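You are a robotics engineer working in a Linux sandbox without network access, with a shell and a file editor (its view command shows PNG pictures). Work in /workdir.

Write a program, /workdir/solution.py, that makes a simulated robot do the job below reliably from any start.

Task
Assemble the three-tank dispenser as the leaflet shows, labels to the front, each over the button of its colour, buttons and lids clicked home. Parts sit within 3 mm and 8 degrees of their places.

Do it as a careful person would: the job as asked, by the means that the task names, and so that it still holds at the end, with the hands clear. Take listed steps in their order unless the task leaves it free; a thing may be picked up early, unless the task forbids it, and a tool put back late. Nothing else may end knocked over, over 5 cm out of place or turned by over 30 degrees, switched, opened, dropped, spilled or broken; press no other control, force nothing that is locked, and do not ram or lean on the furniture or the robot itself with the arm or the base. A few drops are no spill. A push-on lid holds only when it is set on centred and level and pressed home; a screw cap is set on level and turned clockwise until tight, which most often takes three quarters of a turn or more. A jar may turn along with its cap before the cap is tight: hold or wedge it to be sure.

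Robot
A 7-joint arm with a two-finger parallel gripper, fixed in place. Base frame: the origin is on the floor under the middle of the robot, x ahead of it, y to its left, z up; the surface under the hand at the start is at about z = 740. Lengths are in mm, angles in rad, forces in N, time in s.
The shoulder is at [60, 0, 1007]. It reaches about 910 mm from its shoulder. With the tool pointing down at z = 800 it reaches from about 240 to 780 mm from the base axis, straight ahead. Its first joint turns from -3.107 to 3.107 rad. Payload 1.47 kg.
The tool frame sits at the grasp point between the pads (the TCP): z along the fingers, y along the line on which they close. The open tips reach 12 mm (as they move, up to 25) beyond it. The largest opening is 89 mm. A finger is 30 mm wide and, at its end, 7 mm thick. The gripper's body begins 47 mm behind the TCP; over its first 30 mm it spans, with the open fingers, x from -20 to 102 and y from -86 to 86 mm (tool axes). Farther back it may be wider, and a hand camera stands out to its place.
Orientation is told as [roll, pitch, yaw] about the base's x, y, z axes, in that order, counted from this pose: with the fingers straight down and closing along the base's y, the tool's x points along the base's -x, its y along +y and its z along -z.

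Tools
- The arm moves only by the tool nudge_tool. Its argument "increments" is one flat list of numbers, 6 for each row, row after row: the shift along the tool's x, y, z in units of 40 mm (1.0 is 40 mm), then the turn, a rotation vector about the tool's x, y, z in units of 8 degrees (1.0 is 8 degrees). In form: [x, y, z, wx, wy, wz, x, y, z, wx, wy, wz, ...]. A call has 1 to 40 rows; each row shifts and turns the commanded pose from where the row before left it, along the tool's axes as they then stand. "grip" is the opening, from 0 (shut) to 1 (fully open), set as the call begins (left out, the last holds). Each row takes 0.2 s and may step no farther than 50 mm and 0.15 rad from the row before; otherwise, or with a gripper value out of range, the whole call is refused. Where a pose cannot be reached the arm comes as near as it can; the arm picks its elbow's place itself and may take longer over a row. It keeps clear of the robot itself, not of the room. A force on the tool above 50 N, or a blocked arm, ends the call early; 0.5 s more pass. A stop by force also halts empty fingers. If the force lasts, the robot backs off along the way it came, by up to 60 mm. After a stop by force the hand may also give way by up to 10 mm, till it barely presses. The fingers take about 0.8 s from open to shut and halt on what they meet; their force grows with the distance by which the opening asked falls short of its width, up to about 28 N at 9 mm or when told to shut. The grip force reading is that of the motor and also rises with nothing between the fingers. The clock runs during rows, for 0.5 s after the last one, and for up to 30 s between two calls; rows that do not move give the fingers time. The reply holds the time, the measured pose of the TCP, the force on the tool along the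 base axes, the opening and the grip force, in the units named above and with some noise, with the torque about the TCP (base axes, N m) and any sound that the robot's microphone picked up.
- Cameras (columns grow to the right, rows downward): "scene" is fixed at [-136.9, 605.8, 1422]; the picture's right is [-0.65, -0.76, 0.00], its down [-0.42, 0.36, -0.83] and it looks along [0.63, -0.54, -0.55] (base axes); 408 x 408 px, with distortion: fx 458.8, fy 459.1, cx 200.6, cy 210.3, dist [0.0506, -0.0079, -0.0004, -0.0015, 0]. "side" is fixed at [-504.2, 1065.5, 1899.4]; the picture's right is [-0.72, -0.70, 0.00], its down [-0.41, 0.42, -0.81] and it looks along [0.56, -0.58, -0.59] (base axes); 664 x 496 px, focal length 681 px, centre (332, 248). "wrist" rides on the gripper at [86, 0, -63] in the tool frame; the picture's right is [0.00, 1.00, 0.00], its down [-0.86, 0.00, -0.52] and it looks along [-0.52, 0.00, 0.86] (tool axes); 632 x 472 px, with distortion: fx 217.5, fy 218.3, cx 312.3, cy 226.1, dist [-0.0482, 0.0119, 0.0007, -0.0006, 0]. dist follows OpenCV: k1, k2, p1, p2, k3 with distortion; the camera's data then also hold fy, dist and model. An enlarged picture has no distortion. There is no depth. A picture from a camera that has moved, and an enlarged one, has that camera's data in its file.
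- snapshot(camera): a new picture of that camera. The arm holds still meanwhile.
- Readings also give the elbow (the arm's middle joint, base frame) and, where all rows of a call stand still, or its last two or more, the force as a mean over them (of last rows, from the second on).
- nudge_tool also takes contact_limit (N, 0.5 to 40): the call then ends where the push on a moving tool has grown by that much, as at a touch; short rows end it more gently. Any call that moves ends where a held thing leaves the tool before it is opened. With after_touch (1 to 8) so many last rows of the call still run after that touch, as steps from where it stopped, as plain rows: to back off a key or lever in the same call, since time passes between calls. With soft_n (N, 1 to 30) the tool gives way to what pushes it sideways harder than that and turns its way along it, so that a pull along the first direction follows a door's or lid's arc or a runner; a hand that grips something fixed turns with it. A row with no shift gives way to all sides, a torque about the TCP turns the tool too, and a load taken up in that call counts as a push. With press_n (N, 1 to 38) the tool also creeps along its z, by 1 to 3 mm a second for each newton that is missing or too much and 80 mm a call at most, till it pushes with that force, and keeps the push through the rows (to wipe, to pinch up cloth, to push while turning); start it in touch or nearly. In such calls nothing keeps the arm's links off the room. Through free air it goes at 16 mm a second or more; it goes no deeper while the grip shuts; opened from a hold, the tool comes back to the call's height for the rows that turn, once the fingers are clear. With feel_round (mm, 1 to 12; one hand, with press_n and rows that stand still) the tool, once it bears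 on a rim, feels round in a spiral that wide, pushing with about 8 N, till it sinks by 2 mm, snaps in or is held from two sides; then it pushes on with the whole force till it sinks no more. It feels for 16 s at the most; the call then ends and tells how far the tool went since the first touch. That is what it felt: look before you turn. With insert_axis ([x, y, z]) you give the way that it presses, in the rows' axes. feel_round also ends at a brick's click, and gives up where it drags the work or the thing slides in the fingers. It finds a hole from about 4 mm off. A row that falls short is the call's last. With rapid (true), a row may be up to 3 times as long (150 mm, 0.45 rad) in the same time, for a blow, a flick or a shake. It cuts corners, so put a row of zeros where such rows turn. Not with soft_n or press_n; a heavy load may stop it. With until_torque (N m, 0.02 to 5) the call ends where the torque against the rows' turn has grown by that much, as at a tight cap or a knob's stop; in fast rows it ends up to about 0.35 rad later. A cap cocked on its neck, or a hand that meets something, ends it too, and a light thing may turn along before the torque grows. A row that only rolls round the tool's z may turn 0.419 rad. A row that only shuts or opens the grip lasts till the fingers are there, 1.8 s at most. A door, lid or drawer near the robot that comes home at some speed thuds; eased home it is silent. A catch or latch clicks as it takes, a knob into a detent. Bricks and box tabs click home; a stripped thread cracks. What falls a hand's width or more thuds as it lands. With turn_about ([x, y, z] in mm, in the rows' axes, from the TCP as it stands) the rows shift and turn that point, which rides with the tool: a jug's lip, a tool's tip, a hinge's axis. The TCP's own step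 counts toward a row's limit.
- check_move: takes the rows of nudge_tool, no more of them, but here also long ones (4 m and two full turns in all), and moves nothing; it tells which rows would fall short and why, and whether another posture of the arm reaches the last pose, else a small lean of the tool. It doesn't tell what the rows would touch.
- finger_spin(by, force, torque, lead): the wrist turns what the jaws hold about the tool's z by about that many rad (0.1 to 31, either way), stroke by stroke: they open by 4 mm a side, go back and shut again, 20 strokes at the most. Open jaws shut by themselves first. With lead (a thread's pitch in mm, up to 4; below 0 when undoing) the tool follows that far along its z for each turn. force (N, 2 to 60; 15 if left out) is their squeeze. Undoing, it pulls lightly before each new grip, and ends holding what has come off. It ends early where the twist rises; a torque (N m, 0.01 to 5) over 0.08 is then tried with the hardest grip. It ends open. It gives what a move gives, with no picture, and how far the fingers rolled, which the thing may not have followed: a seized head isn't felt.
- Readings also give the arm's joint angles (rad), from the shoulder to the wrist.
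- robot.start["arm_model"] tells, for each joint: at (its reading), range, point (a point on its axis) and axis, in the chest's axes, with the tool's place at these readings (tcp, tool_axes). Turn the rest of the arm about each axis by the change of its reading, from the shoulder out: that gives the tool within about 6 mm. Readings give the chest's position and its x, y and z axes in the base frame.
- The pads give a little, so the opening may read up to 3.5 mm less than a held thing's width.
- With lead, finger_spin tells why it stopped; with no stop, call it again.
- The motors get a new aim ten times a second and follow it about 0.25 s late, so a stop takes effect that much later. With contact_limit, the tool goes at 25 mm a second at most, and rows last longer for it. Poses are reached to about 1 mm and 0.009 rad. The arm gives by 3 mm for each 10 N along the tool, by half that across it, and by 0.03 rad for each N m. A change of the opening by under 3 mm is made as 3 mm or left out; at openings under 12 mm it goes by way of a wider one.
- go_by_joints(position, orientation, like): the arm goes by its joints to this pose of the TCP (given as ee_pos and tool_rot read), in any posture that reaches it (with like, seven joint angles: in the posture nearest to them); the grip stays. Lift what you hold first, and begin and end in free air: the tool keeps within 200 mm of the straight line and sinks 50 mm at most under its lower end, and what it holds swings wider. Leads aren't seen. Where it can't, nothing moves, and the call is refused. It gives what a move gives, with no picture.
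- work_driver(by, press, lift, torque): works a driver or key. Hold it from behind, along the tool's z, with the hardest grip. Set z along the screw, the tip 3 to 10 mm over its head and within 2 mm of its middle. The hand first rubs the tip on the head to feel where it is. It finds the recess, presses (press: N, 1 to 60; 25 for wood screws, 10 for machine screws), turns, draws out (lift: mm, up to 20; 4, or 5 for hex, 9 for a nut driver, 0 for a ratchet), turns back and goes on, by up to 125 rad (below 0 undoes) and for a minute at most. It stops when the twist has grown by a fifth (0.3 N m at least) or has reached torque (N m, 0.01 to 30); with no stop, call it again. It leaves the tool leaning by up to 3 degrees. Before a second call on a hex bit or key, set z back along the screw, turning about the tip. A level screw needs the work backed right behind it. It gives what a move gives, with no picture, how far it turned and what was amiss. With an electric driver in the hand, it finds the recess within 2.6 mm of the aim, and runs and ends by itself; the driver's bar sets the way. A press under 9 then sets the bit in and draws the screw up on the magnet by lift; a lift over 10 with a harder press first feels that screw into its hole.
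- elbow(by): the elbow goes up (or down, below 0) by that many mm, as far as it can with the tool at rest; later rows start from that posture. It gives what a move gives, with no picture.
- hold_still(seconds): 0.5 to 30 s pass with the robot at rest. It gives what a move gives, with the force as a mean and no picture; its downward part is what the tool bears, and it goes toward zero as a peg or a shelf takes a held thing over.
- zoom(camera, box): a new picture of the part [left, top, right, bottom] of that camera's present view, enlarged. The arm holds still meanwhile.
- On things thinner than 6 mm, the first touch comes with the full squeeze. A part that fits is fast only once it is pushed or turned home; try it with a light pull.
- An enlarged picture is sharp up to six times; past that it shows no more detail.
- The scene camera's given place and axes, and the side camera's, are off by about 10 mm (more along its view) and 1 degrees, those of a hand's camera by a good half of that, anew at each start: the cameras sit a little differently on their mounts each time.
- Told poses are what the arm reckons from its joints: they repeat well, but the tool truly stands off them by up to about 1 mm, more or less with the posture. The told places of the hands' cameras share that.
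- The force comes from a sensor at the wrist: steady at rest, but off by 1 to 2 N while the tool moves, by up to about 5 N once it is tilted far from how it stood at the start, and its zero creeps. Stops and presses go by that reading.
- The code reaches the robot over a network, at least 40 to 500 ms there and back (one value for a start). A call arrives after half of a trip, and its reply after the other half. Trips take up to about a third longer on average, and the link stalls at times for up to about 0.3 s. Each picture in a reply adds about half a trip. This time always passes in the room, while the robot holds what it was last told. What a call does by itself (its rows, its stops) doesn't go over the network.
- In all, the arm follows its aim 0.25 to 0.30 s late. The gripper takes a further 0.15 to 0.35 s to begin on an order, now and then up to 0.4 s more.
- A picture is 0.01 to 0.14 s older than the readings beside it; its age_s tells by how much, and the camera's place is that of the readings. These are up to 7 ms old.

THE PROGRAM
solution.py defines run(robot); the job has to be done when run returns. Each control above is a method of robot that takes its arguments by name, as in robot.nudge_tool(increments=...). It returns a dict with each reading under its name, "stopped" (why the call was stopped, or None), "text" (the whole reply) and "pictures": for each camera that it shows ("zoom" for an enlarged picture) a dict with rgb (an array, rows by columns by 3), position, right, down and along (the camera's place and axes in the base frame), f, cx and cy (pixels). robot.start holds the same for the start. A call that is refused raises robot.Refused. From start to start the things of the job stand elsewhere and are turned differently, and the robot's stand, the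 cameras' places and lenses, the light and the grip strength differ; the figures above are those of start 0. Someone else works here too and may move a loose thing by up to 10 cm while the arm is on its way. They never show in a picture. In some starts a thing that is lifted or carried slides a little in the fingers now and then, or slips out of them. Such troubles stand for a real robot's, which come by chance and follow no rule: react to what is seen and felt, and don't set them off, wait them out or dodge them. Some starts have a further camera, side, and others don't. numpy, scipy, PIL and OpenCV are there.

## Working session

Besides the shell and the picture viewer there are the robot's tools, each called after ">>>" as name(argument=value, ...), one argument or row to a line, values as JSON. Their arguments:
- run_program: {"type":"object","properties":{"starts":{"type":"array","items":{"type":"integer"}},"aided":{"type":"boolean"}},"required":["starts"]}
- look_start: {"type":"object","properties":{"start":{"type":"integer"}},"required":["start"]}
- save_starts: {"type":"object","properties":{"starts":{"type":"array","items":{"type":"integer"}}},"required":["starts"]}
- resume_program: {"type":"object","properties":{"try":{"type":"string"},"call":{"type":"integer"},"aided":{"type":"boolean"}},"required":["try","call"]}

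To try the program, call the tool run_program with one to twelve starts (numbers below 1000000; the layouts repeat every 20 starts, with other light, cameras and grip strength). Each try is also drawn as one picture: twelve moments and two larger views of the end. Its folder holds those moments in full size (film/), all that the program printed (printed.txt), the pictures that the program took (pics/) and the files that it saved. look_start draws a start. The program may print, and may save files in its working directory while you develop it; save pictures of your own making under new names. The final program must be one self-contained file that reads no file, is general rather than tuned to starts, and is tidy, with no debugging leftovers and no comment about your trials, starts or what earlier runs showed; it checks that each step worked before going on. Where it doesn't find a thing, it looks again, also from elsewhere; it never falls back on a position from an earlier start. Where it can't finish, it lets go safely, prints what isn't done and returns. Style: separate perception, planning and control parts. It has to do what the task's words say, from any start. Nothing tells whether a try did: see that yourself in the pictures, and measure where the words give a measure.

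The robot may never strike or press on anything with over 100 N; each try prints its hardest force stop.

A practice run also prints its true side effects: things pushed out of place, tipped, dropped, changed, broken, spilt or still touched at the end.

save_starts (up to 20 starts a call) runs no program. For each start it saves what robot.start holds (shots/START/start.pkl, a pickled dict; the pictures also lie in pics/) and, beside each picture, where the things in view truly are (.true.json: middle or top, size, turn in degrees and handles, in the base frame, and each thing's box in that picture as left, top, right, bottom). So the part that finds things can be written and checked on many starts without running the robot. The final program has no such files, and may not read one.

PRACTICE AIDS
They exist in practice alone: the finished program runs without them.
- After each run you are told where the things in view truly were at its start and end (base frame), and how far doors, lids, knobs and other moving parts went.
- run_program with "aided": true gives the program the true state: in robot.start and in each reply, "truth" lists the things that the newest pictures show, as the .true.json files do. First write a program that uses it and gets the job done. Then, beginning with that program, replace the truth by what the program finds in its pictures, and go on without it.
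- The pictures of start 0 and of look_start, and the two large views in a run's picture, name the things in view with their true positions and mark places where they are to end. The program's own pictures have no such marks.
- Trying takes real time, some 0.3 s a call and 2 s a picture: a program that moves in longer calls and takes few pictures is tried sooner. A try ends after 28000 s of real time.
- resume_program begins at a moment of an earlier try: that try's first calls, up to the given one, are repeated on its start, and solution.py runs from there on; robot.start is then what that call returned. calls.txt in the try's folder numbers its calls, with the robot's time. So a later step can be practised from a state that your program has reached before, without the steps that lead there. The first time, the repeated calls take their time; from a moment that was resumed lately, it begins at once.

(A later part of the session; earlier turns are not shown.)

```bash
cd /workdir && cat src/70_job.py; cat tools/devlog.py
```

```text
# ======================================================================================
# Control: taking parts up and setting them down
# ======================================================================================

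class Handler(Worker):
    """Takes parts up, watches how they lie in the fingers, and sets them down."""

    def __init__(self, robot):
        super().__init__(robot)
        self.width = 0.0   # of the part in the fingers

    def holding(self, kind):
        return -(7 if kind == "ring" else 3.5) < self.arm.gap - self.width < 3

    def find_again(self, thing, span, blockers):
        """A close look at a part that is about to be gripped. Gives its pose."""
        yaws = turns(thing.kind, span if RESTS[thing.kind][thing.tilt] else 0)
        view = self.camera.close(thing.corners, span + 6)
        seen = examine([view], thing, self.scene.wood, blockers, (span, span, 0), yaws)
        LOG("  seen", DEBUG[-1].notes, SHOW(inverse(thing.pose) @ DEBUG[-1].pose))
        if seen is None or (thing.kind == "button" and abs(wrap(seen.hue - thing.hue)) > 0.7):
            raise Trouble(f"the {thing.kind} is no longer where it was")
        return seen.pose

    def pick(self, grasp):
        arm, scene, thing = self.arm, self.scene, grasp.thing
        LOG("PICK", thing.kind, thing.tilt, grasp.part[:3, 3], "cost", round(grasp.cost, 2), "gap", grasp.gap, SHOW(grasp.pose @ FINGERS_DOWN))
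        self.planner.tried.append(grasp.pose)
        lift = scene.table.height + FREE_AIR - apply(grasp.pose, hand_points(grasp.gap))[:, 2].min()
        self.travel_with(shift(z=max(lift, 45)) @ grasp.pose, grasp.gap, with_leeway(grasp.pose))
        if scene.changed(self.camera.whole(), grasp.part[:3, 3]):
            raise Trouble("something has been moved")
        arm.approach(shift(z=45) @ grasp.pose)
        blockers = scene.everything(but=thing)
        thing.pose = self.find_again(thing.at(grasp.part), 8.0, blockers)
        target = thing.pose @ grasp.hand
        arm.move(shift(z=45) @ target)
        arm.approach(target)
        arm.settle(target, 1.0)
        self.find_again(thing, 2.0, blockers)
        arm.grip(0)
        self.width = grasp.width
        if not self.holding(thing.kind):
            raise Trouble(f"the fingers missed the {thing.kind}")
        fit = fit_shape([self.camera.close(thing.corners, 10)], SHAPES[thing.kind], thing.pose,
                        (2, 3, 0, 0, 0, 0.05), FINE, blockers, thing.ground)
        LOG("  gripped", round(fit.match, 2), fit.points, SHOW(grasp.hand @ inverse(arm.pose) @ fit.pose))
        gone = [thing, *self.planner.contents(thing)]
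        scene.loose = [other for other in scene.loose if other not in gone]
        self.stale |= len(gone) > 1
        self.held = thing.at(inverse(arm.pose) @ fit.pose)
        self.draw_out()

    def draw_out(self):
        """Takes a tray or a button that reaches into the housing out to the front."""
        arm, housing = self.arm, self.scene.housing
        x, y, z = apply(inverse(housing) @ arm.pose, self.held.corners).T
        inside = (x > -37) & (x < WALL_FRONT + 3) & (np.abs(y) < 112) & (z < SHELF_TOP - 3)
        if HANDLING[self.held.kind].way[0] and inside.any():
            arm.approach(shift(z=max(PLATE_TOP + 12 - z.min(), 0)) @ arm.aim)
            arm.approach(shift(*housing[:3, 0] * (-62 - x[inside].max())) @ arm.aim)

    def check_hold(self, also=np.zeros((0, 3))):
        """Measures anew how the part lies between the fingers: it may have slid.

        Gives the picture, which shows some further points as well.
        """
        held = self.held
        if not self.holding(held.kind):
            raise Trouble(f"the {held.kind} has left the fingers")
        corners = apply(self.arm.pose, held.corners)
        view = self.camera.close(np.r_[corners, corners - 20 * UP, also], 12)
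        pose = find_in_fingers(view, held, self.scene.built())
        held.pose = inverse(view.tool) @ (shift(z=-12) @ view.tool @ held.pose if pose is None else pose)
        if pose is None:
            raise Trouble(f"it can't be told how the {held.kind} lies in the fingers")
        return view

    def let_go(self):
        self.arm.grip(self.width + 9)
        self.held = None

    def put_down(self, depth):
        """Lowers the held part until it touches something, and lets go."""
        self.arm.feel(shift(z=-depth) @ self.arm.aim, 3.0, 2.0)
        if not self.holding(self.held.kind):
            raise Trouble(f"the {self.held.kind} has left the fingers")
        self.let_go()

    def set_aside(self, tilt, keep_free=()):
        """Sets the held part down on a free spot of the table, at this tilt."""
        arm, held = self.arm, self.held
        self.draw_out()
        spots = self.planner.free_spots(held.at(arm.pose @ held.pose), inverse(held.pose), tilt, keep_free)
        for spot in itertools.islice(spots, 6):
            LOG("ASIDE", held.kind, tilt, spot.pose[:3, 3], SHOW(spot.pose @ inverse(held.pose) @ FINGERS_DOWN))
            if self.glide(shift(z=CARRY_GAP) @ spot.pose @ inverse(held.pose), with_leeway(spot.pose @ inverse(held.pose))):
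                self.check_hold()
                arm.move(shift(z=CARRY_GAP) @ spot.pose @ inverse(held.pose))
                self.put_down(CARRY_GAP + 8)
                self.scene.loose.append(spot)
                self.stale |= tilt != held.tilt
                if spot.kind == "tank" and spot.hue is None and not self.stale:
                    self.rise()
                    self.scene.loose[-1] = self.study_tank(spot, [], False)
                return
        raise NoWay(f"there is no room to set the {held.kind} down")

    def clear_away(self, things, keep_free=()):
        """Moves one of these things, or something that hinders that, to a free spot."""
        grasp = self.planner.grasp_for_clearing(things)
        if grasp is None:
            raise NoWay(f"the {things[0].kind} can't be taken up")
        self.pick(grasp)
        self.set_aside(grasp.thing.tilt, [([box((-200, 0), (-115, 115), (0, 150))], self.scene.housing), *keep_free])

    def stand_up(self, thing):
        """Turns a fallen part toward upright; where it lies badly for that, moves it first."""
        grasp = self.planner.grasp_for_righting(thing)
        if grasp is None:
            return self.clear_away([thing])
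        self.pick(grasp)
        return self.set_aside(righted(thing.tilt))

    def recover(self):
        """Gets the hand empty and free after something went wrong."""
        arm = self.arm
        with contextlib.suppress(Trouble):
            arm.weigh()
            if self.held and self.holding(self.held.kind):
                self.set_aside(self.held.tilt)
        if self.held:
            self.stale = True
            with contextlib.suppress(Trouble):
                if self.holding(self.held.kind):
                    self.put_down(apply(arm.pose, hand_points(arm.gap))[:, 2].min() - self.scene.table.height + 2)
            self.held = None
        with contextlib.suppress(Trouble):
            if arm.squeezing:
                arm.grip(arm.gap + 9)
            self.rise()


# ======================================================================================
# The job
# ======================================================================================

TRAY = ("tray", 1)
STEPS = [TRAY] + [(kind, bay) for kind in ("button", "valve", "ring", "tank", "lid") for bay in range(3)]
RESTS_ON = {"ring": "valve", "tank": "ring", "lid": "tank"}
COLOURED = ("button", "tank")
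BAY_NAMES = ("left", "middle", "right")
HARDEST_PUSH = 41.0
TRIES = 8


class Assembler(Handler):
    """Fetches the parts one by one, puts them in and checks them."""

    def __init__(self, robot):
        super().__init__(robot)
        self.done, self.tries = set(), dict.fromkeys(STEPS, 0)
        self.tray_searched = set()

    def belongs(self, thing, bay):
        if thing.kind not in COLOURED:
            return True
        return thing.hue is not None and np.argmin(np.abs(wrap(np.array(self.bay_hues) - thing.hue))) == bay

    def fetch(self, kind, bay):
        """Takes up a part for this seat, after standing it up and clearing away what hinders that."""
        scene, seat = self.scene, seat_of(kind, bay, self.scene.housing)
        for _ in range(10):
            if self.stale:
                self.survey()
            things = [thing for thing in scene.loose if thing.kind == kind]
            ready = [thing for thing in things if not thing.tilt and self.belongs(thing, bay)]
            fallen = [thing for thing in things if thing.tilt]
            unread = [thing for thing in things if not thing.tilt and kind == "tank" and thing.hue is None]
            grasps = [self.planner.grasp_for_seat(thing, seat) for thing in ready]
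            grasp = min(filter(None, grasps), key=lambda grasp: grasp.cost + 4 * len(grasp.in_way), default=None)
            if grasp and not grasp.in_way:
                return self.pick(grasp)
            if grasp:
                self.clear_away(grasp.in_way, [(hand_shape(grasp.gap), grasp.pose)])
            elif self.may_lie_in_tray(kind, bay, ready + fallen):
                self.take_tray_out()
                raise NoWay("the tray has to go back in first")
            elif ready:
                self.clear_away(ready)
            elif unread:
                self.clear_away(unread)
            elif fallen:
                self.stand_up(fallen[0])
            else:
                raise Missing(f"no {kind} for the {BAY_NAMES[bay]} bay is in sight")
        raise NoWay(f"the way to the {kind} can't be cleared")

    def may_lie_in_tray(self, kind, bay, things):
        """Tells whether the part for a seat is, or may be, in the fitted tray and out of reach there."""
        tray = self.scene.fitted.get(TRAY)
        if tray is None or (not things and (not self.lost[kind] or (kind, bay) in self.tray_searched)):
            return False
        self.tray_searched.add((kind, bay))
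        return all(thing in self.planner.contents(tray) for thing in things)

    def take_tray_out(self):
        tray = self.scene.fitted.pop(TRAY)
        self.scene.loose.append(tray)
        self.done.discard(TRAY)
        self.clear_away([tray])
        self.stale, self.lost = True, dict.fromkeys(SHAPES, 0)

    # ---- Putting a part in

    def local_seat(self, view, kind, bay):
        """The seat as this view shows it: the arm's reckoning is off a little with each posture."""
        scene = self.scene
        in_hand = [(SHAPES[kind], view.tool @ self.held.pose)] if self.held else []
        if kind == "lid":
            tank = scene.fitted["tank", bay]
            fit = fit_shape([view], *tank.placed, (1.0, 1.0, 0.3, 0, 0, 0.02), FINE[1:], in_hand, noise=0.0)
            LOG("  seat", round(fit.match, 2), fit.points, SHOW(inverse(tank.pose) @ fit.pose))
            return fit.pose @ shift(z=HANDLING["lid"].seat[1] - HANDLING["tank"].seat[1])
        fit = fit_shape([view], HOUSING, scene.housing, (1.0, 1.0, 0.3, 0, 0, 0.002), FINE[1:],
                        in_hand + scene.built()[1:], noise=0.0)
        LOG("  seat", round(fit.match, 2), fit.points, SHOW(inverse(scene.housing) @ fit.pose))
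        return seat_of(kind, bay, fit.pose)

    def drive(self, home, way, unloaded, limit_at):
        """Pushes toward home in small steps, up to a force that depends on how far it still is.

        A part that slips on as the hand eases off is pushed again. Gives the distance left; if the
        part has slid in the fingers, the distance at which it was held up.
        """
        arm, clicks, force, held_up = self.arm, self.arm.clicks, 0.0, []

        def short():
            return (home - arm.pose)[:3, 3] @ way

        def finished():
            return force >= limit_at(short()) or short() < -4 or (arm.clicks > clicks and short() < 3)
        for _ in range(30):
            if finished():
                arm.relax(unloaded)
                if finished():
                    break
                force = 0.0
            force = arm.push(way, np.clip((limit_at(short()) - force) / 2.2, 1.0, 3.0), unloaded)
            held_up += [short()] if force > 22 else []
        arm.relax(unloaded)
        LOG("  driven: short", round(short(), 1), "force", round(force, 1), "clicks", arm.clicks - clicks, "side", (home - arm.pose)[:3, 3])
        return 0.0 if arm.clicks > clicks else held_up[0] if held_up and short() < -2.5 else short()

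    def lower_between_rails(self, seat, home):
        """Lowers the tray onto the plate. Where it meets a rail, it steps away from that side."""
        arm, high, unloaded = self.arm, self.arm.aim, self.arm.moment
        for _ in range(6):
            arm.feel(shift(z=-16) @ high, 3.0, 2.5)
            LOG("  lowered", (arm.pose - home)[:3, 3])
            if (arm.pose - home)[2, 3] < 3:
                return True
            arm.move(shift(z=-1.5) @ arm.aim, rest=2)
            high = shift(*-np.sign((arm.moment - unloaded) @ seat[:3, 0]) * 0.8 * seat[:3, 1]) @ high
            arm.move(high)
        return False

    def put_in(self, kind, seat, feel_round):
        """Takes the held part along its way in. Tells whether it got well in; if not, backs out."""
        arm, how, way = self.arm, HANDLING[kind], seat[:3, :3] @ HANDLING[kind].way
        hover, start, home = [stop @ inverse(self.held.pose) for stop in way_in(kind, seat)]

        def limit_at(short):
            return 14.0 if short > how.rim - 2.5 else HARDEST_PUSH if how.clicks or short > 2 else 7.0
        arm.move(hover)
        unloaded = arm.weigh()
        arm.feel(start, 6.0, 8.0)
        if apart(arm.pose, start) < 4:
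            arm.settle(start, 0.6, way)
            if kind != "tray" or self.lower_between_rails(seat, home):
                arm.feel(shift(*way * ((home - start)[:3, 3] @ way + 4)) @ arm.aim, 5.0, 2.5)
                LOG("  felt", (home - arm.pose)[:3, 3])
                short = self.drive(home, way, unloaded, limit_at) if self.holding(kind) else np.inf
                if short > how.rim - 2.5 and feel_round and self.holding(kind):
                    arm.feel_round(way)
                    short = self.drive(home, way, unloaded, limit_at)
                if -3.5 < short < 0.55 * how.rim:
                    return True
            arm.move(start)
        arm.move(hover)
        return False

    def insert(self, kind, bay):
        """Puts the held part in its seat and lets go. Gives the seat as it was seen."""
        seat = seat_of(kind, bay, self.scene.housing)
        hover, start, home = [stop @ inverse(self.held.pose) for stop in way_in(kind, seat)]
        self.travel(hover, [start, *with_leeway(home)])
        for attempt in range(4):
            view = self.check_hold(Thing(kind, seat).corners)
            if not self.planner.can_insert(kind, inverse(self.held.pose), seat):
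                raise NoWay(f"the {kind} has slid too far in the fingers")
            seat = self.local_seat(view, kind, bay)
            if self.put_in(kind, seat, attempt > 0 and kind != "tray") and self.holding(kind):
                self.let_go()
                return seat
        raise Trouble(f"the {kind} doesn't go in")

    def press_home(self, kind, seat):
        """Presses a part that sits in its seat home with the finger tips."""
        arm, how = self.arm, HANDLING[kind]
        (gap, x, z), way = how.press, seat[:3, :3] @ how.way
        home = seat @ hand_pose((x, 0, z + finger_reach(gap)), 0)
        start = shift(*-way * (how.rim + 5)) @ home
        arm.move(shift(z=35) @ arm.aim)
        self.travel_with(start, gap, with_leeway(home))
        arm.settle(start, 0.8, way)
        unloaded = arm.weigh()
        arm.feel(shift(*way * (how.rim + 9)) @ arm.aim, 5.0, 2.5)
        self.drive(home, way, unloaded, lambda short: HARDEST_PUSH if how.clicks else 28.0 if short > 1.5 else 14.0)
        arm.move(start)

    def inspect(self, kind, bay, yaw):
        """Looks at a seat. Gives it as seen, and the part that is found in or just before it."""
        scene, shape, how = self.scene, SHAPES[kind], HANDLING[kind]
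        seat = seat_of(kind, bay, scene.housing)
        target = apply(seat, corners_of(shape).mean(0))
        if not self.visit(viewpoint(target, far, heading(seat) + yaw, deg(tilt))
                          for far, tilt in ((190, -8), (190, 0), (240, 0), (300, 8))):
            raise NoWay(f"the {kind} can't be looked at")
        view = self.camera.close(Thing(kind, seat).corners, 22)
        seat = self.local_seat(view, kind, bay)
        others = scene.built(but=(kind, bay))
        guess = search_shape([view], shape, seat @ shift(*-8 * how.way), 11 * np.abs(how.way), 1.0, blockers=others)
        fit = fit_shape([view], shape, guess, np.r_[0.6 + 2 * np.abs(how.way), 0.02, 0.02, 0.03], FINE, others, noise=0.0)
        thing = recognise([view], Thing(kind, fit.pose, match=fit.match), scene.wood, others)
        LOG("  placed", kind, DEBUG[-1].notes, fit.points, SHOW(inverse(seat) @ fit.pose), thing is not None)
        if thing and kind == "tank":
            thing = read_label([view], thing, scene.wood, others)
        return seat, thing if fit.match > 0.5 else None

    # ---- The steps

    def install(self, kind, bay):
        scene = self.scene
        self.fetch(kind, bay)
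        part, clicks = self.held, self.arm.clicks
        seat = self.insert(kind, bay)
        scene.fitted[kind, bay] = part.at(seat_of(kind, bay, scene.housing))
        if HANDLING[kind].clicks and self.arm.clicks == clicks:
            self.press_home(kind, seat)

    def confirm(self, kind, bay):
        """Makes sure that the right part is home in a seat, pressing it if it stands out."""
        for yaw in deg([0, 25, -25]):
            seat, thing = self.inspect(kind, bay, yaw)
            if thing is None or not self.belongs(thing, bay):
                continue
            off = untwist(inverse(seat) @ thing.pose)
            if np.linalg.norm(off[3:]) > deg(6):
                continue
            if off[:3] @ HANDLING[kind].way < -2:
                self.press_home(kind, seat)
            elif np.linalg.norm(off[:3]) < 2.6:
                return
        del self.scene.fitted[kind, bay]
        raise Trouble(f"the {kind} is not in its place")

    def next_step(self):
        """The first step of the leaflet that is not done, can be done and has not been given up."""
        return next(((kind, bay) for kind, bay in STEPS if (kind, bay) not in self.done and self.tries[kind, bay] < TRIES
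                     and (kind not in RESTS_ON or (RESTS_ON[kind], bay) in self.done)), None)

    def work(self):
        while step := self.next_step():
            try:
                LOG("=====", *step)
                LOG_STATE(self)
                if step not in self.scene.fitted:
                    self.install(*step)
                self.confirm(*step)
                self.done.add(step)
            except Trouble as trouble:
                LOG("TROUBLE", *step, trouble)
                LOG_STATE(self)
                self.tries[step] += TRIES / 2 if isinstance(trouble, Missing) else 1
                self.stale |= not isinstance(trouble, NoWay)
                self.recover()

    def assemble(self):
        """Does all the steps; then tries again what is left, and looks at each part with nothing on it."""
        self.work()
        self.tries = {step: min(count, TRIES - 3) for step, count in self.tries.items()}
        self.done = {(kind, bay) for kind, bay in self.done if kind in RESTS_ON.values()}
        self.work()


def run(robot):
    job = Assembler(robot)
    try:
        job.get_bearings()
        LOG_CAL(job)
        job.assemble()
    except Trouble as trouble:
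        print("Stopped:", trouble)
    job.recover()
    missing = [kind if kind == "tray" else f"{BAY_NAMES[bay]} {kind}" for kind, bay in STEPS
               if (kind, bay) not in job.done]
    print("Not done: " + ", ".join(missing) if missing else "The dispenser is assembled.")


# ---- development only ----
import pickle as _pickle, time as _time
np.set_printoptions(precision=2, suppress=True, linewidth=200)
_LOG = open("log.txt", "w")
def LOG(*a):
    print(*a, file=_LOG, flush=True)
_PLAIN = ('stopped','text','t','ee_pos','tool_rot','force','moment','finger_gap','grip_force','joint angles','elbow',"joints allow a turn about the tool's z of",'chest position','chest axes','truth','pictures','mean force')
_JOB = []; DROPS = None
class Spy:
    def __init__(s, robot):
        s.r = robot; s.start = robot.start; s.Refused = robot.Refused; s.n = 0; s.drops = 0; s.truth = {}; s.note(robot.start)
    def note(s, o):
        if 'truth' in o: s.seen = o['truth']
    def near(s, o):
        if not o.get('truth') or not hasattr(s, 'tool'): return ''
        t = min([t for t in o['truth'] if 'centre' in t], key=lambda t: np.linalg.norm(np.array(t['centre']) - s.tool[:3, 3]))
        return f"T {t['name']} {t['centre']} rel {apply(inverse(s.tool), t['centre']).round(1).tolist()} yaw {t['yaw']} tilt {t['tilt']}"
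    def nudge_tool(s, **k):
        rows = len(k['increments']) // 6
        job = _JOB[0] if _JOB else None
        if DROPS and job and job.held and set(k) == {'increments'} and rows >= 6 and s.drops < DROPS[1]:
            if not hasattr(s, 'rng'): s.rng = np.random.default_rng(int(abs(sum(s.start['ee_pos'])) * 10) + DROPS[2])
            if s.rng.random() < DROPS[0].get(job.held.kind, 0):
                n = int(s.rng.integers(2, rows + 1)); s.drops += 1; call = s.__getattr__('nudge_tool')
                LOG('INJECT drop', job.held.kind, n, 'of', rows)
                o = call(increments=k['increments'][:6 * n])
                if not o['stopped']:
                    call(increments=[0.0] * 18, grip=min((o['finger_gap'] + 22) / 88.8, 1)); call(increments=[0.0] * 6, grip=0.0)
                    o = call(increments=[0.0] * 6); o['stopped'] = 'injected: the held thing left the tool'
                return o
        return s.__getattr__('nudge_tool')(**k)
    def __getattr__(s, name):
        def call(**k):
            s.n += 1
            show = {a: (np.round(np.reshape(b, (-1, 6)).sum(0) * [40, 40, 40, 8, 8, 8], 1).tolist() + [len(b) // 6] if a == 'increments' else np.round(b, 2).tolist() if not isinstance(b, str) else b) for a, b in k.items()}
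            try:
                o = getattr(s.r, name)(**k)
            except s.r.Refused as e:
                LOG(f'#{s.n} REFUSED', name, show, e); s.n -= 1; raise
            s.note(o)
            if name in ('snapshot', 'zoom'):
                LOG(f'#{s.n}', name, show.get('box', ''), s.near(o), list(o) if s.n < 6 else '')
                p = list(o['pictures'].values())[0]
                _pickle.dump({'pictures': {'p': {**p, 'rgb': cv2.imencode('.png', p['rgb'])[1]}}, 'truth': o.get('truth'), 'gap': getattr(s, 'gap', 88.8), 'tool': getattr(s, 'tool', None)}, open(f'p{s.n:04d}.pkl', 'wb'))
            elif 'ee_pos' in o:
                s.gap = o['finger_gap']; s.tool = shift(*o['ee_pos']); s.tool[:3, :3] = Rotation.from_euler('xyz', o['tool_rot']).as_matrix(); s.tool = s.tool @ FINGERS_DOWN
                LOG(f'#{s.n}', name[:5], *[f'{a[:5]}={b}' for a, b in show.items()], '->', o['t'], o['ee_pos'], np.round(np.degrees(o['tool_rot']), 1).tolist(), 'F', o.get('mean force', o['force']), 'M', o['moment'], 'gap', o['finger_gap'], o['grip_force'],
                    *(['J', np.round(o['joint angles'], 2).tolist()]), (o['stopped'] or '')[:70], *[f'{a}:{o[a]}' for a in o if a not in _PLAIN and not a.startswith('stopped')])
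            return o
        return call
def SHOW(p): return untwist(p) * [1, 1, 1, 57.3, 57.3, 57.3]
def LOG_CAL(job):
    _JOB[:] = [job]
    _pickle.dump(((job.camera.rig.place, job.camera.rig.mount), job.scene.housing, job.scene.leaflet, job.bay_hues), open("cal.pkl", "wb"))
    LOG("CAL", SHOW(job.camera.rig.mount), job.camera.rig.place[:3, 3], job.scene.housing[:3, 3], np.degrees(heading(job.scene.housing)), np.degrees(job.bay_hues or 0))
def LOG_STATE(job):
    s = job.scene; T = lambda t: t and (t.kind, t.pose, t.hue, t.tilt)
    _pickle.dump(dict(rig=(job.camera.rig.place, job.camera.rig.mount, job.camera.rig._readings), table=(s.table.axes, s.table.low, s.table.high), housing=s.housing, leaflet=s.leaflet, wood=s.wood,
        loose=[T(t) for t in s.loose], fitted={k: T(t) for k, t in s.fitted.items()}, held=T(job.held), hues=job.bay_hues, done=job.done, angles=job.arm.angles, aim=job.arm.aim, gap=job.arm.gap,
        start={k: v for k, v in job.arm.robot.start.items() if k not in ("pictures", "truth")}), open(f"state{job.arm.robot.n:04d}.pkl", "wb"))
_run = run
def run(robot):
    import traceback
    t0 = _time.time()
    try: _run(Spy(robot))
    except Exception:
        LOG("CRASH", traceback.format_exc()); print("CRASH", traceback.format_exc()[-300:])
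    LOG("END real", round(_time.time() - t0), "cpu", round(_time.process_time()))
```

```bash
cd /workdir && sed -n 262,285p src/50_planning.py; cat tools/dev.py | head -100; cat tools/sub.py tools/build.sh tools/sum.py; ls runs | tail -20
```

```text
    return [pose, pose @ turn(z=deg(3)), pose @ turn(z=deg(-3))]


def viewpoint(target, distance, yaw, tilt):
    """The hand's pose from which the camera looks at the target from this far."""
    pose = hand_pose((0, 0, 0), yaw, tilt)
    return shift(*(target - apply(pose @ CAMERA_IN_TOOL, (0, 0, distance)))) @ pose


def overhead_views(table, shoulder, x, y):
    """Poses for looking straight down on a place of the table, the nearest first."""
    place = apply(table.axes, (x, y, 0))
    out = (place - shoulder) * (1, 1, 0)
    reach = np.linalg.norm(out)
    return [viewpoint(place + out * (radius / reach - 1), 455, heading(table.axes) + np.pi, deg(31))
            for radius in np.linspace(max(reach, 410), 520, 4)]


@dataclass(frozen=True)
class Handling:
    """How a kind of part is held and put in. Places are in the part's or the housing's axes."""
    width: float     # between the pads
    tips: float      # height of the lowest finger corner over the part's base
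    middle: tuple    # x and z of the point at which the pads bear
import glob,pickle,sys,os
_src=''.join(open(f).read() for f in sorted(glob.glob('/workdir/src/[0-9]*.py')))
exec(compile(_src,'/tmp/_all.py','exec')); open('/tmp/_all.py','w').write(_src)
from PIL import Image
def LOG(*a): pass
def SHOW(p): return untwist(p) * [1, 1, 1, 57.3, 57.3, 57.3]
np.set_printoptions(precision=2,suppress=True,linewidth=160)
def load(f,mount=None,gap=None):
    return View(list(pickle.load(open(f,'rb'))['pictures'].values())[0],mount,gap)
def bright(rgb):
    m=rgb.astype(float); return (255*(m/np.percentile(m,99.5)).clip(0,1)**0.8).astype('uint8')
def draw(view,items,blockers=(),im=None,col=(255,0,0)):
    im=bright(view.rgb) if im is None else im
    for shape,pose in items:
        p,n,o=outline(view,shape,pose,blockers,spacing=5)
        for u in view.pixels(p): cv2.circle(im,(int(round(u[0]*8)),int(round(u[1]*8))),7,col,-1,shift=3)
    return im
def montage(ims,out,cols,scale=1):
    ims=[cv2.resize(m,None,fx=scale,fy=scale,interpolation=cv2.INTER_AREA) if scale!=1 else m for m in ims]
    h=max(m.shape[0] for m in ims);w=max(m.shape[1] for m in ims)
    W=np.zeros((h*((len(ims)+cols-1)//cols),w*cols,3),'uint8')
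    for i,m in enumerate(ims): W[h*(i//cols):h*(i//cols)+m.shape[0],w*(i%cols):w*(i%cols)+m.shape[1]]=m if m.ndim==3 else m[...,None]
    Image.fromarray(W).save(out)
def fit_geometry(groups,par,free,widths,calibrate=False,dof=(5,5,1e-3,1e-5,1e-5,0.2)):
    """groups: list of [views,pose,blockers]; fits shape parameters, poses and (maybe) mount, with per-view slack."""
    par=dict(par); nv=sum(len(g[0]) for g in groups); nf=len(free); ng=len(groups)
    for width in widths:
        N=nf+6*ng+6+6*nv; H=np.zeros((N,N)); b=np.zeros(N); iv=0; tot=cnt=0
        for gi,g in enumerate(groups):
            build=g[2]; shape=build(par); ds={}
            for ki,k in enumerate(free):
                if k.split('_')[0]!=build.__name__: continue
                s2=build({**par,k:par[k]+0.01}); ds[ki]=[((b.points-a.points)/0.01,(b.radius-a.radius)/0.01) for a,b in zip(shape,s2)]
            for v in g[0]:
                P,n,o=outline(v,shape,g[1],[(h[2](par),h[1]) for h in groups if h is not g and h[2].__name__=='H' and g[2].__name__!='H'],spacing=4)
                if len(P)<8: iv+=1; continue
                wp=max(width*v.f/np.median(P[:,2]),0.8); off,st=match_edges(v,P,n,wp)
                w=st*(1-(off/(2.5*wp+.5))**2).clip(0)**2; tot+=w.sum(); cnt+=len(w)
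                S=pixel_slopes(v,P,n); J=np.zeros((len(P),N)); tc=inverse(v.camera)@g[1]; Po=apply(inverse(tc),P); So=S[:,:3]@tc[:3,:3]
                for pi,piece in enumerate(shape):
                    m=o==pi
                    if not m.any(): continue
                    q=Po[m]-piece.radius*So[m]/np.linalg.norm(So[m],axis=1)[:,None]
                    sup=So[m]@piece.points.T/np.linalg.norm(So[m],axis=1)[:,None]; idx=np.argsort(-sup,1)[:,:2]
                    A,B=piece.points[idx[:,0]],piece.points[idx[:,1]]; t=(((q-A)*(B-A)).sum(1)/(((B-A)**2).sum(1)+1e-9)).clip(0,1)[:,None]
                    for k in ds:
                        dV,dr=ds[k][pi]; J[m,k]=(So[m]*((1-t)*dV[idx[:,0]]+t*dV[idx[:,1]])).sum(1)+dr*np.linalg.norm(So[m],axis=1)
                J[:,nf+6*gi:][:,:6]=S@adjoint(tc); J[:,nf+6*ng:][:,:6]=-S; J[:,nf+6*ng+6+6*iv:][:,:6]=-S; iv+=1
                w=w/(1+wp)**2; H+=J.T*w@J; b+=J.T*w@off
        pr=1/np.r_[np.full(nf,2.),np.tile(dof,ng),MOUNT_FREEDOM if calibrate else np.full(6,1e-7),np.tile(POSE_NOISE,nv)]**2
        C=np.linalg.inv(H+np.diag(pr)); x=C@b
        for k,name in enumerate(free): par[name]+=x[k]
        for gi,g in enumerate(groups): g[1]=g[1]@twist(x[nf+6*gi:][:6])
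        if calibrate: m=groups[0][0][0].mount; m[:]=m@twist(x[nf+6*ng:][:6])
    print('match',round(tot/cnt,2),' '.join(f'{k}={par[k]:.2f}({np.sqrt(C[i,i]):.2f})' for i,k in enumerate(free)))
    print(' view slack rms',x[nf+6*ng+6:].reshape(-1,6).std(0)*[1,1,1,1e3,1e3,1e3])
    for g in groups: print(' pose',g[2].__name__,g[1][:3,3],np.degrees(untwist(g[1])[3:]))
    return par
def loadp(run,n,mount=None):
    d=pickle.load(open(f'{run}/p{n:04d}.pkl','rb')); p=dict(d['pictures']['p']); p['rgb']=cv2.imdecode(p['rgb'],1)
    rig=mount or Rig(); place=rig.place
    v=View(p,rig); v.gap=d['gap']; v.valid&=1-v.silhouette(hand_shape(d['gap']),v.tool,grow=3.0); v.truth=d['truth']; return v
import re
def zooms(run,a=0,b=10**9):
    z=[int(re.match(r'#(\d+)',l).group(1)) for l in open(run+'/log.txt') if re.match(r'#\d+ (zoom|snapshot)',l)]
    return [n for n in z if a<=n<=b]
def true_things(views):
    T={}
    for v in views:
        for t in v.truth or []: T[(t['name'],tuple(t['centre']))]=t
    out=[]
    for t in T.values():
        k=t['name'].split()[-1]
        if k not in SHAPES or (k=='tray' and 'drip' not in t['name']): continue
        P=shift(*t['centre'][:2],t['foot_top_z'][0])@turn(z=deg(t['yaw']+90))
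        if k=='tray': P=P@shift(15)
        if k=='button': P=P@shift(-6)
        th=Thing(k,P); th.name=t['name']; out.append(th)
    return out
def survey_run(r,n=16):
    m,H,L=cal(r)[:3]; V=[loadp(r,k,m) for k in zooms(r)[:n]]
    t=find_table([V],H[2,3]); S=Survey(V,t); return V,S,H
def cal(r):
    c=list(pickle.load(open(r+'/cal.pkl','rb'))); rig=Rig()
    if isinstance(c[0],tuple): rig.place,rig.mount=c[0]
    else: rig.mount=c[0]
    return [rig]+c[1:]
def state(r,n=None):
    fs=sorted(glob.glob(r+'/state*.pkl')); f=fs[0] if n is None else [f for f in fs if int(f[-8:-4])<=n][-1]
    d=pickle.load(open(f,'rb')); rig=Rig(); rig.place,rig.mount,rig._readings=d['rig']
    sc=Scene(Table(*d['table']),d['housing'],d['leaflet'],d['wood'],[Thing(*t) for t in d['loose']],{k:Thing(*t) for k,t in d['fitted'].items()})
    return d,rig,sc
def surveys(r):
    """picture numbers of each survey"""
    out=[];cur=[]
    for l in open(r+'/log.txt'):
        m=re.match(r'#(\d+) zoom (\[[^\]]*\])',l)
        if m and m.group(2) in ('[6, 57, 322, 293]','[310, 57, 626, 293]'): cur.append(int(m.group(1)))
        if l.startswith('SURVEY'): out.append(cur); cur=[]
    return out
def sub(p,*pairs):
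    p='/workdir/src/'+p; s=open(p).read()
    for a,b in pairs:
        assert s.count(a)==1,(p,a,s.count(a))
        s=s.replace(a,b)
    open(p,'w').write(s)
#!/bin/bash
# build.sh [extra files appended]
cd /workdir; cat src/[0-9]*.py "$@" > solution.py
import re,sys
for r in sys.argv[1:]:
    L=open(r+'/log.txt').read().split('\n'); n=0; out=[]; step=''; last=''
    for l in L:
        m=re.match(r'#(\d+)',l); n=int(m[1]) if m else n
        if l.startswith('====='): step=l[6:]
        l=re.sub(r' stops so far.*| \(the readings.*|; the commanded.*','',l)
        if re.search(r'REFUSED|^TROUBLE|NOWAY|^  gone|CRASH|Error|heard:thud|passed its|SLID|^INJECT|^ASIDE|on ledges',l):
            t=(l if not m else l[-70:])[:110]
            if l.startswith('ASIDE'): t=l[:l.index('[')]
            if 'SLID' in l: t='SLID '+l[7:100]
            if 'NOWAY' in l and 'NOWAY' in last: out[-1]+='+'
            else: out.append(f'  {n} {step}|{t}')
            last=l
    print('##',r,L[-2][:60],'calls',n,'swings',sum('go_by' in l for l in L),'surveys',sum(l.startswith('SURVEY') for l in L))
    for o in out[:24]: print(o)
    if len(out)>24: print('  ...',len(out))
022_start6
022_start8
023_start10
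023_start11
023_start12
023_start13
023_start14
023_start15
023_start16
023_start17
023_start18
023_start3
023_start4
023_start9
024_start12
024_start13
024_start14
024_start15
024_start16
024_start9
```

```bash
cd /workdir && grep -n -B4 "no longer" runs/024_start15/log.txt | cut -c1-220 | head -60; grep -n -B4 "no longer" runs/024_start12/log.txt | cut -c1-220 | head -30
```

```text
50-#56 nudge incre=[0.6, 1.1, 0.0, 0.0, -0.0, -0.2, 1] -> 93.7 [603.3, 206.0, 813.7] [-0.1, 0.0, -179.1] F [-0.2, 0.1, 0.5] M [-0.03, -0.03, 0.0] gap 28.1 0.1 J [-0.23, 0.68, 0.71, 1.73, -0.54, 0.94, 0.68] 
51-#57 nudge incre=[0.0, 0.0, 45.0, 0.0, 0.0, -0.0, 6] conta=6.0 -> 96.2 [602.8, 205.7, 768.3] [-0.1, 0.0, -179.2] F [-0.1, -0.4, 0.2] M [0.05, -0.03, -0.01] gap 28.1 0.1 J [-0.21, 0.77, 0.68, 1.74, -0.61, 0.86, 0.72] 
52-#58 zoom [106, 179, 488, 465] T drip tray [552.0, 206.0, 752.0] rel [-50.8, -1.0, 16.3] yaw 91.0 tilt 0 
53-  seen (0.88, 1.0, 0.57, 0.01) [0. 0. 0. 0. 0. 0.]
54:TROUBLE tray 1 the tray is no longer where it was
--
101-#101 nudge incre=[-0.1, -0.7, 0.3, -0.1, 0.0, 0.1, 1] -> 164.0 [603.5, 204.7, 768.5] [-0.1, 0.0, -178.9] F [0.0, -0.2, 0.4] M [0.02, 0.01, 0.0] gap 28.1 0.2 J [0.67, 0.66, -0.36, 1.76, 0.31, 0.78, 0.14] 
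102-#102 nudge incre=[0.0, -0.9, 0.3, -0.1, 0.0, 0.1, 1] -> 164.9 [603.5, 206.3, 768.7] [-0.1, 0.0, -178.8] F [-0.1, 0.0, 0.3] M [-0.01, -0.02, -0.01] gap 28.1 0.0 J [0.67, 0.66, -0.36, 1.75, 0.31, 0.78, 0.14] 
103-#103 zoom [107, 180, 488, 464] T drip tray [552.0, 206.0, 752.0] rel [-51.5, -0.7, 16.7] yaw 91.0 tilt 0 
104-  seen (0.87, 1.0, 0.58, 0.01) [0. 0. 0. 0. 0. 0.]
105:TROUBLE tray 1 the tray is no longer where it was
--
152-#147 nudge incre=[1.0, 0.6, 0.0, 0.0, -0.0, -0.6, 1] -> 241.8 [603.3, 205.5, 813.8] [0.0, 0.3, -179.2] F [0.1, 0.0, 0.5] M [-0.01, -0.01, 0.02] gap 28.1 0.2 J [0.87, 0.64, -0.6, 1.74, 0.44, 0.9, 0.07] 
153-#148 nudge incre=[0.0, 0.0, 45.0, -0.0, 0.0, -0.0, 6] conta=6.0 -> 244.3 [602.9, 205.9, 767.6] [0.1, 0.2, -179.2] F [0.0, -0.3, 0.7] M [0.04, 0.01, 0.01] gap 28.1 0.1 J [0.83, 0.71, -0.54, 1.75, 0.48, 0.81, 0.04] 
154-#149 zoom [105, 180, 489, 467] T drip tray [552.0, 206.0, 752.0] rel [-50.9, -0.8, 15.4] yaw 91.0 tilt 0 
155-  seen (0.87, 1.0, 0.58, 0.01) [0. 0. 0. 0. 0. 0.]
156:TROUBLE tray 1 the tray is no longer where it was
--
203-#193 nudge incre=[1.7, 1.3, 0.0, 0.0, -0.0, 0.1, 1] -> 321.4 [602.7, 205.6, 813.5] [-0.1, 0.0, -179.1] F [-0.2, -0.3, 0.4] M [0.03, -0.02, -0.01] gap 28.1 0.2 J [0.77, 0.6, -0.48, 1.74, 0.35, 0.88, 0.13] 
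204-#194 nudge incre=[0.0, 0.0, 45.0, -0.0, -0.0, -0.0, 6] conta=6.0 -> 324.0 [602.6, 205.5, 768.3] [0.0, 0.0, -179.1] F [0.2, -0.3, 0.7] M [0.03, 0.03, -0.01] gap 28.1 0.0 J [0.76, 0.69, -0.46, 1.75, 0.41, 0.8, 0.09] 
205-#195 zoom [105, 179, 488, 465] T drip tray [552.0, 206.0, 752.0] rel [-50.6, -1.3, 16.3] yaw 91.0 tilt 0 
206-  seen (0.86, 1.0, 0.56, 0.01) [0. 0. 0. 0. 0. 0.]
207:TROUBLE tray 1 the tray is no longer where it was
--
254-#239 nudge incre=[1.9, 1.3, 0.0, 0.0, -0.0, 0.1, 1] -> 401.2 [603.0, 206.1, 813.9] [-0.1, 0.2, -178.8] F [0.0, -0.2, 0.6] M [0.02, 0.02, 0.0] gap 28.1 0.0 J [0.8, 0.61, -0.52, 1.74, 0.38, 0.88, 0.1] 
255-#240 nudge incre=[0.0, 0.0, 45.0, 0.0, -0.0, -0.0, 6] conta=6.0 -> 403.8 [603.0, 205.3, 768.1] [-0.1, 0.2, -178.8] F [-0.1, -0.1, 0.9] M [0.0, -0.01, 0.0] gap 28.1 0.0 J [0.77, 0.69, -0.48, 1.75, 0.42, 0.8, 0.07] 
256-#241 zoom [105, 179, 488, 466] T drip tray [552.0, 206.0, 752.0] rel [-51.0, -1.7, 16.0] yaw 91.0 tilt 0 
257-  seen (0.85, 1.0, 0.59, 0.01) [0. 0. 0. 0. 0. 0.]
258:TROUBLE tray 1 the tray is no longer where it was
--
305-#285 nudge incre=[1.9, 1.3, 0.0, 0.0, -0.0, 0.1, 1] -> 481.6 [603.2, 206.0, 814.6] [-0.2, 0.0, -179.1] F [0.2, -0.4, 0.8] M [0.04, 0.04, 0.0] gap 28.1 0.1 J [0.81, 0.61, -0.53, 1.74, 0.39, 0.89, 0.1] 
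306-#286 nudge incre=[0.0, 0.0, 45.0, 0.0, -0.0, -0.0, 6] conta=6.0 -> 484.1 [603.8, 205.6, 769.0] [-0.2, 0.0, -179.1] F [0.2, -0.3, 0.5] M [0.02, 0.03, 0.0] gap 28.1 0.0 J [0.78, 0.7, -0.48, 1.75, 0.43, 0.8, 0.07] 
307-#287 zoom [108, 180, 487, 464] T drip tray [552.0, 206.0, 752.0] rel [-51.8, -1.1, 17.0] yaw 91.0 tilt 0 
308-  seen (0.87, 1.0, 0.55, 0.01) [0. 0. 0. 0. 0. 0.]
309:TROUBLE tray 1 the tray is no longer where it was
--
356-#331 nudge incre=[1.6, 1.1, 0.0, 0.0, -0.0, 0.1, 1] -> 563.2 [602.8, 206.2, 814.3] [-0.1, 0.0, -179.0] F [0.1, -0.3, 0.6] M [0.03, 0.01, -0.01] gap 28.1 0.0 J [0.84, 0.62, -0.56, 1.74, 0.41, 0.9, 0.08] 
357-#332 nudge incre=[0.0, 0.0, 45.0, 0.0, -0.0, -0.0, 6] conta=6.0 -> 565.7 [602.9, 206.0, 769.1] [-0.1, 0.0, -179.0] F [0.1, -0.5, 0.8] M [0.05, 0.02, 0.0] gap 28.1 0.2 J [0.81, 0.7, -0.52, 1.75, 0.46, 0.81, 0.06] 
358-#333 zoom [107, 179, 487, 463] T drip tray [552.0, 206.0, 752.0] rel [-50.9, -0.9, 17.1] yaw 91.0 tilt 0 
359-  seen (0.86, 1.0, 0.6, 0.01) [0. 0. 0. 0. 0. 0.]
360:TROUBLE tray 1 the tray is no longer where it was
--
407-#377 nudge incre=[1.6, 1.2, 0.0, 0.0, -0.0, 0.1, 1] -> 643.8 [602.5, 205.7, 814.1] [0.1, 0.0, -179.1] F [-0.1, -0.5, 0.4] M [0.07, 0.02, -0.01] gap 28.1 0.1 J [0.77, 0.6, -0.47, 1.74, 0.34, 0.88, 0.13] 
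408-#378 nudge incre=[0.0, 0.0, 45.0, 0.0, -0.0, 0.0, 6] conta=6.0 -> 646.3 [602.6, 206.1, 768.8] [0.1, 0.0, -179.1] F [0.4, -0.3, 0.7] M [0.06, 0.08, -0.02] gap 28.1 0.0 J [0.76, 0.69, -0.46, 1.75, 0.4, 0.8, 0.09] 
409-#379 zoom [106, 179, 488, 464] T drip tray [552.0, 206.0, 752.0] rel [-50.6, -0.7, 16.8] yaw 91.0 tilt 0 
410-  seen (0.88, 1.0, 0.64, 0.01) [0. 0. 0. 0. 0. 0.]
411:TROUBLE tray 1 the tray is no longer where it was
--
454-#420 snapshot  T green push button [559.0, -400.0, 753.0] rel [-12.6, -0.5, 125.5] yaw -103.0 tilt 90 
455-#421 nudge incre=[0.0, 0.0, 66.0, -0.0, -0.0, 0.0, 9] conta=6.0 -> 727.0 [547.0, -397.3, 812.9] [0.1, 0.1, -12.3] F [-0.3, -0.5, 0.1] M [0.09, -0.02, 0.02] gap 40.0 0.1 J [0.01, 1.03, -1.05, 1.44, 0.92, 1.22, 2.2] 
456-#422 zoom [243, 211, 355, 294] T pink push button [506.0, -342.0, 753.0] rel [51.7, 45.2, 60.1] yaw -59.0 tilt 90 
457-  seen (0.1, 0.0, -0.23, 0.04) [ 8.47 -8.81  0.   -0.    0.    8.83]
458:TROUBLE button 0 the button is no longer where it was
437-#384 nudge incre=[0.1, -0.1, -0.0, 0.0, 0.0, -0.0, 1] -> 630.2 [701.3, -178.7, 853.1] [-0.1, -0.2, -0.1] F [0.4, -0.5, 0.0] M [0.07, 0.05, -0.01] gap 25.9 0.0 J [0.04, 0.86, -0.5, 1.2, 0.41, 1.18, 2.67] 
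438-#385 nudge incre=[-0.0, 0.0, 45.0, -0.0, -0.0, 0.0, 6] conta=6.0 -> 632.7 [701.1, -179.0, 808.0] [0.0, -0.2, -0.1] F [0.6, -0.4, 0.0] M [0.07, 0.07, -0.01] gap 25.9 0.0 J [0.04, 0.91, -0.49, 1.24, 0.43, 1.09, 2.66] 
439-#386 zoom [232, 207, 377, 316] T valve [699.0, -180.0, 770.0] rel [2.2, -1.0, 38.0] yaw 148.0 tilt 0 
440-  seen (0.87, 1.0, 0.12, 0.01) [0. 0. 0. 0. 0. 0.]
441:TROUBLE valve 2 the valve is no longer where it was
--
492-#433 nudge incre=[1.2, 0.5, 0.2, 0.0, -0.0, 0.0, 1] -> 722.2 [702.3, -176.9, 853.6] [0.1, 7.8, 30.1] F [0.5, -0.4, -0.2] M [0.08, 0.06, -0.02] gap 25.9 0.1 J [0.22, 1.19, -1.11, 0.92, 0.87, 1.53, 2.04] 
493-#434 nudge incre=[-6.3, 0.0, 44.6, -0.0, 0.0, -0.0, 6] conta=6.0 -> 724.8 [701.8, -177.6, 810.4] [-0.1, 8.1, 30.0] F [0.6, -0.6, 2.7] M [-0.06, 0.3, 0.03] gap 25.9 0.1 J [0.24, 1.23, -1.08, 0.98, 0.88, 1.45, 2.04] 
494-#435 zoom [239, 215, 369, 312] T valve [699.0, -180.0, 770.0] rel [-2.1, -0.6, 40.5] yaw 148.0 tilt 0 
495-  seen (0.84, 1.0, 0.06, 0.01) [0. 0. 0. 0. 0. 0.]
496:TROUBLE valve 2 the valve is no longer where it was
```

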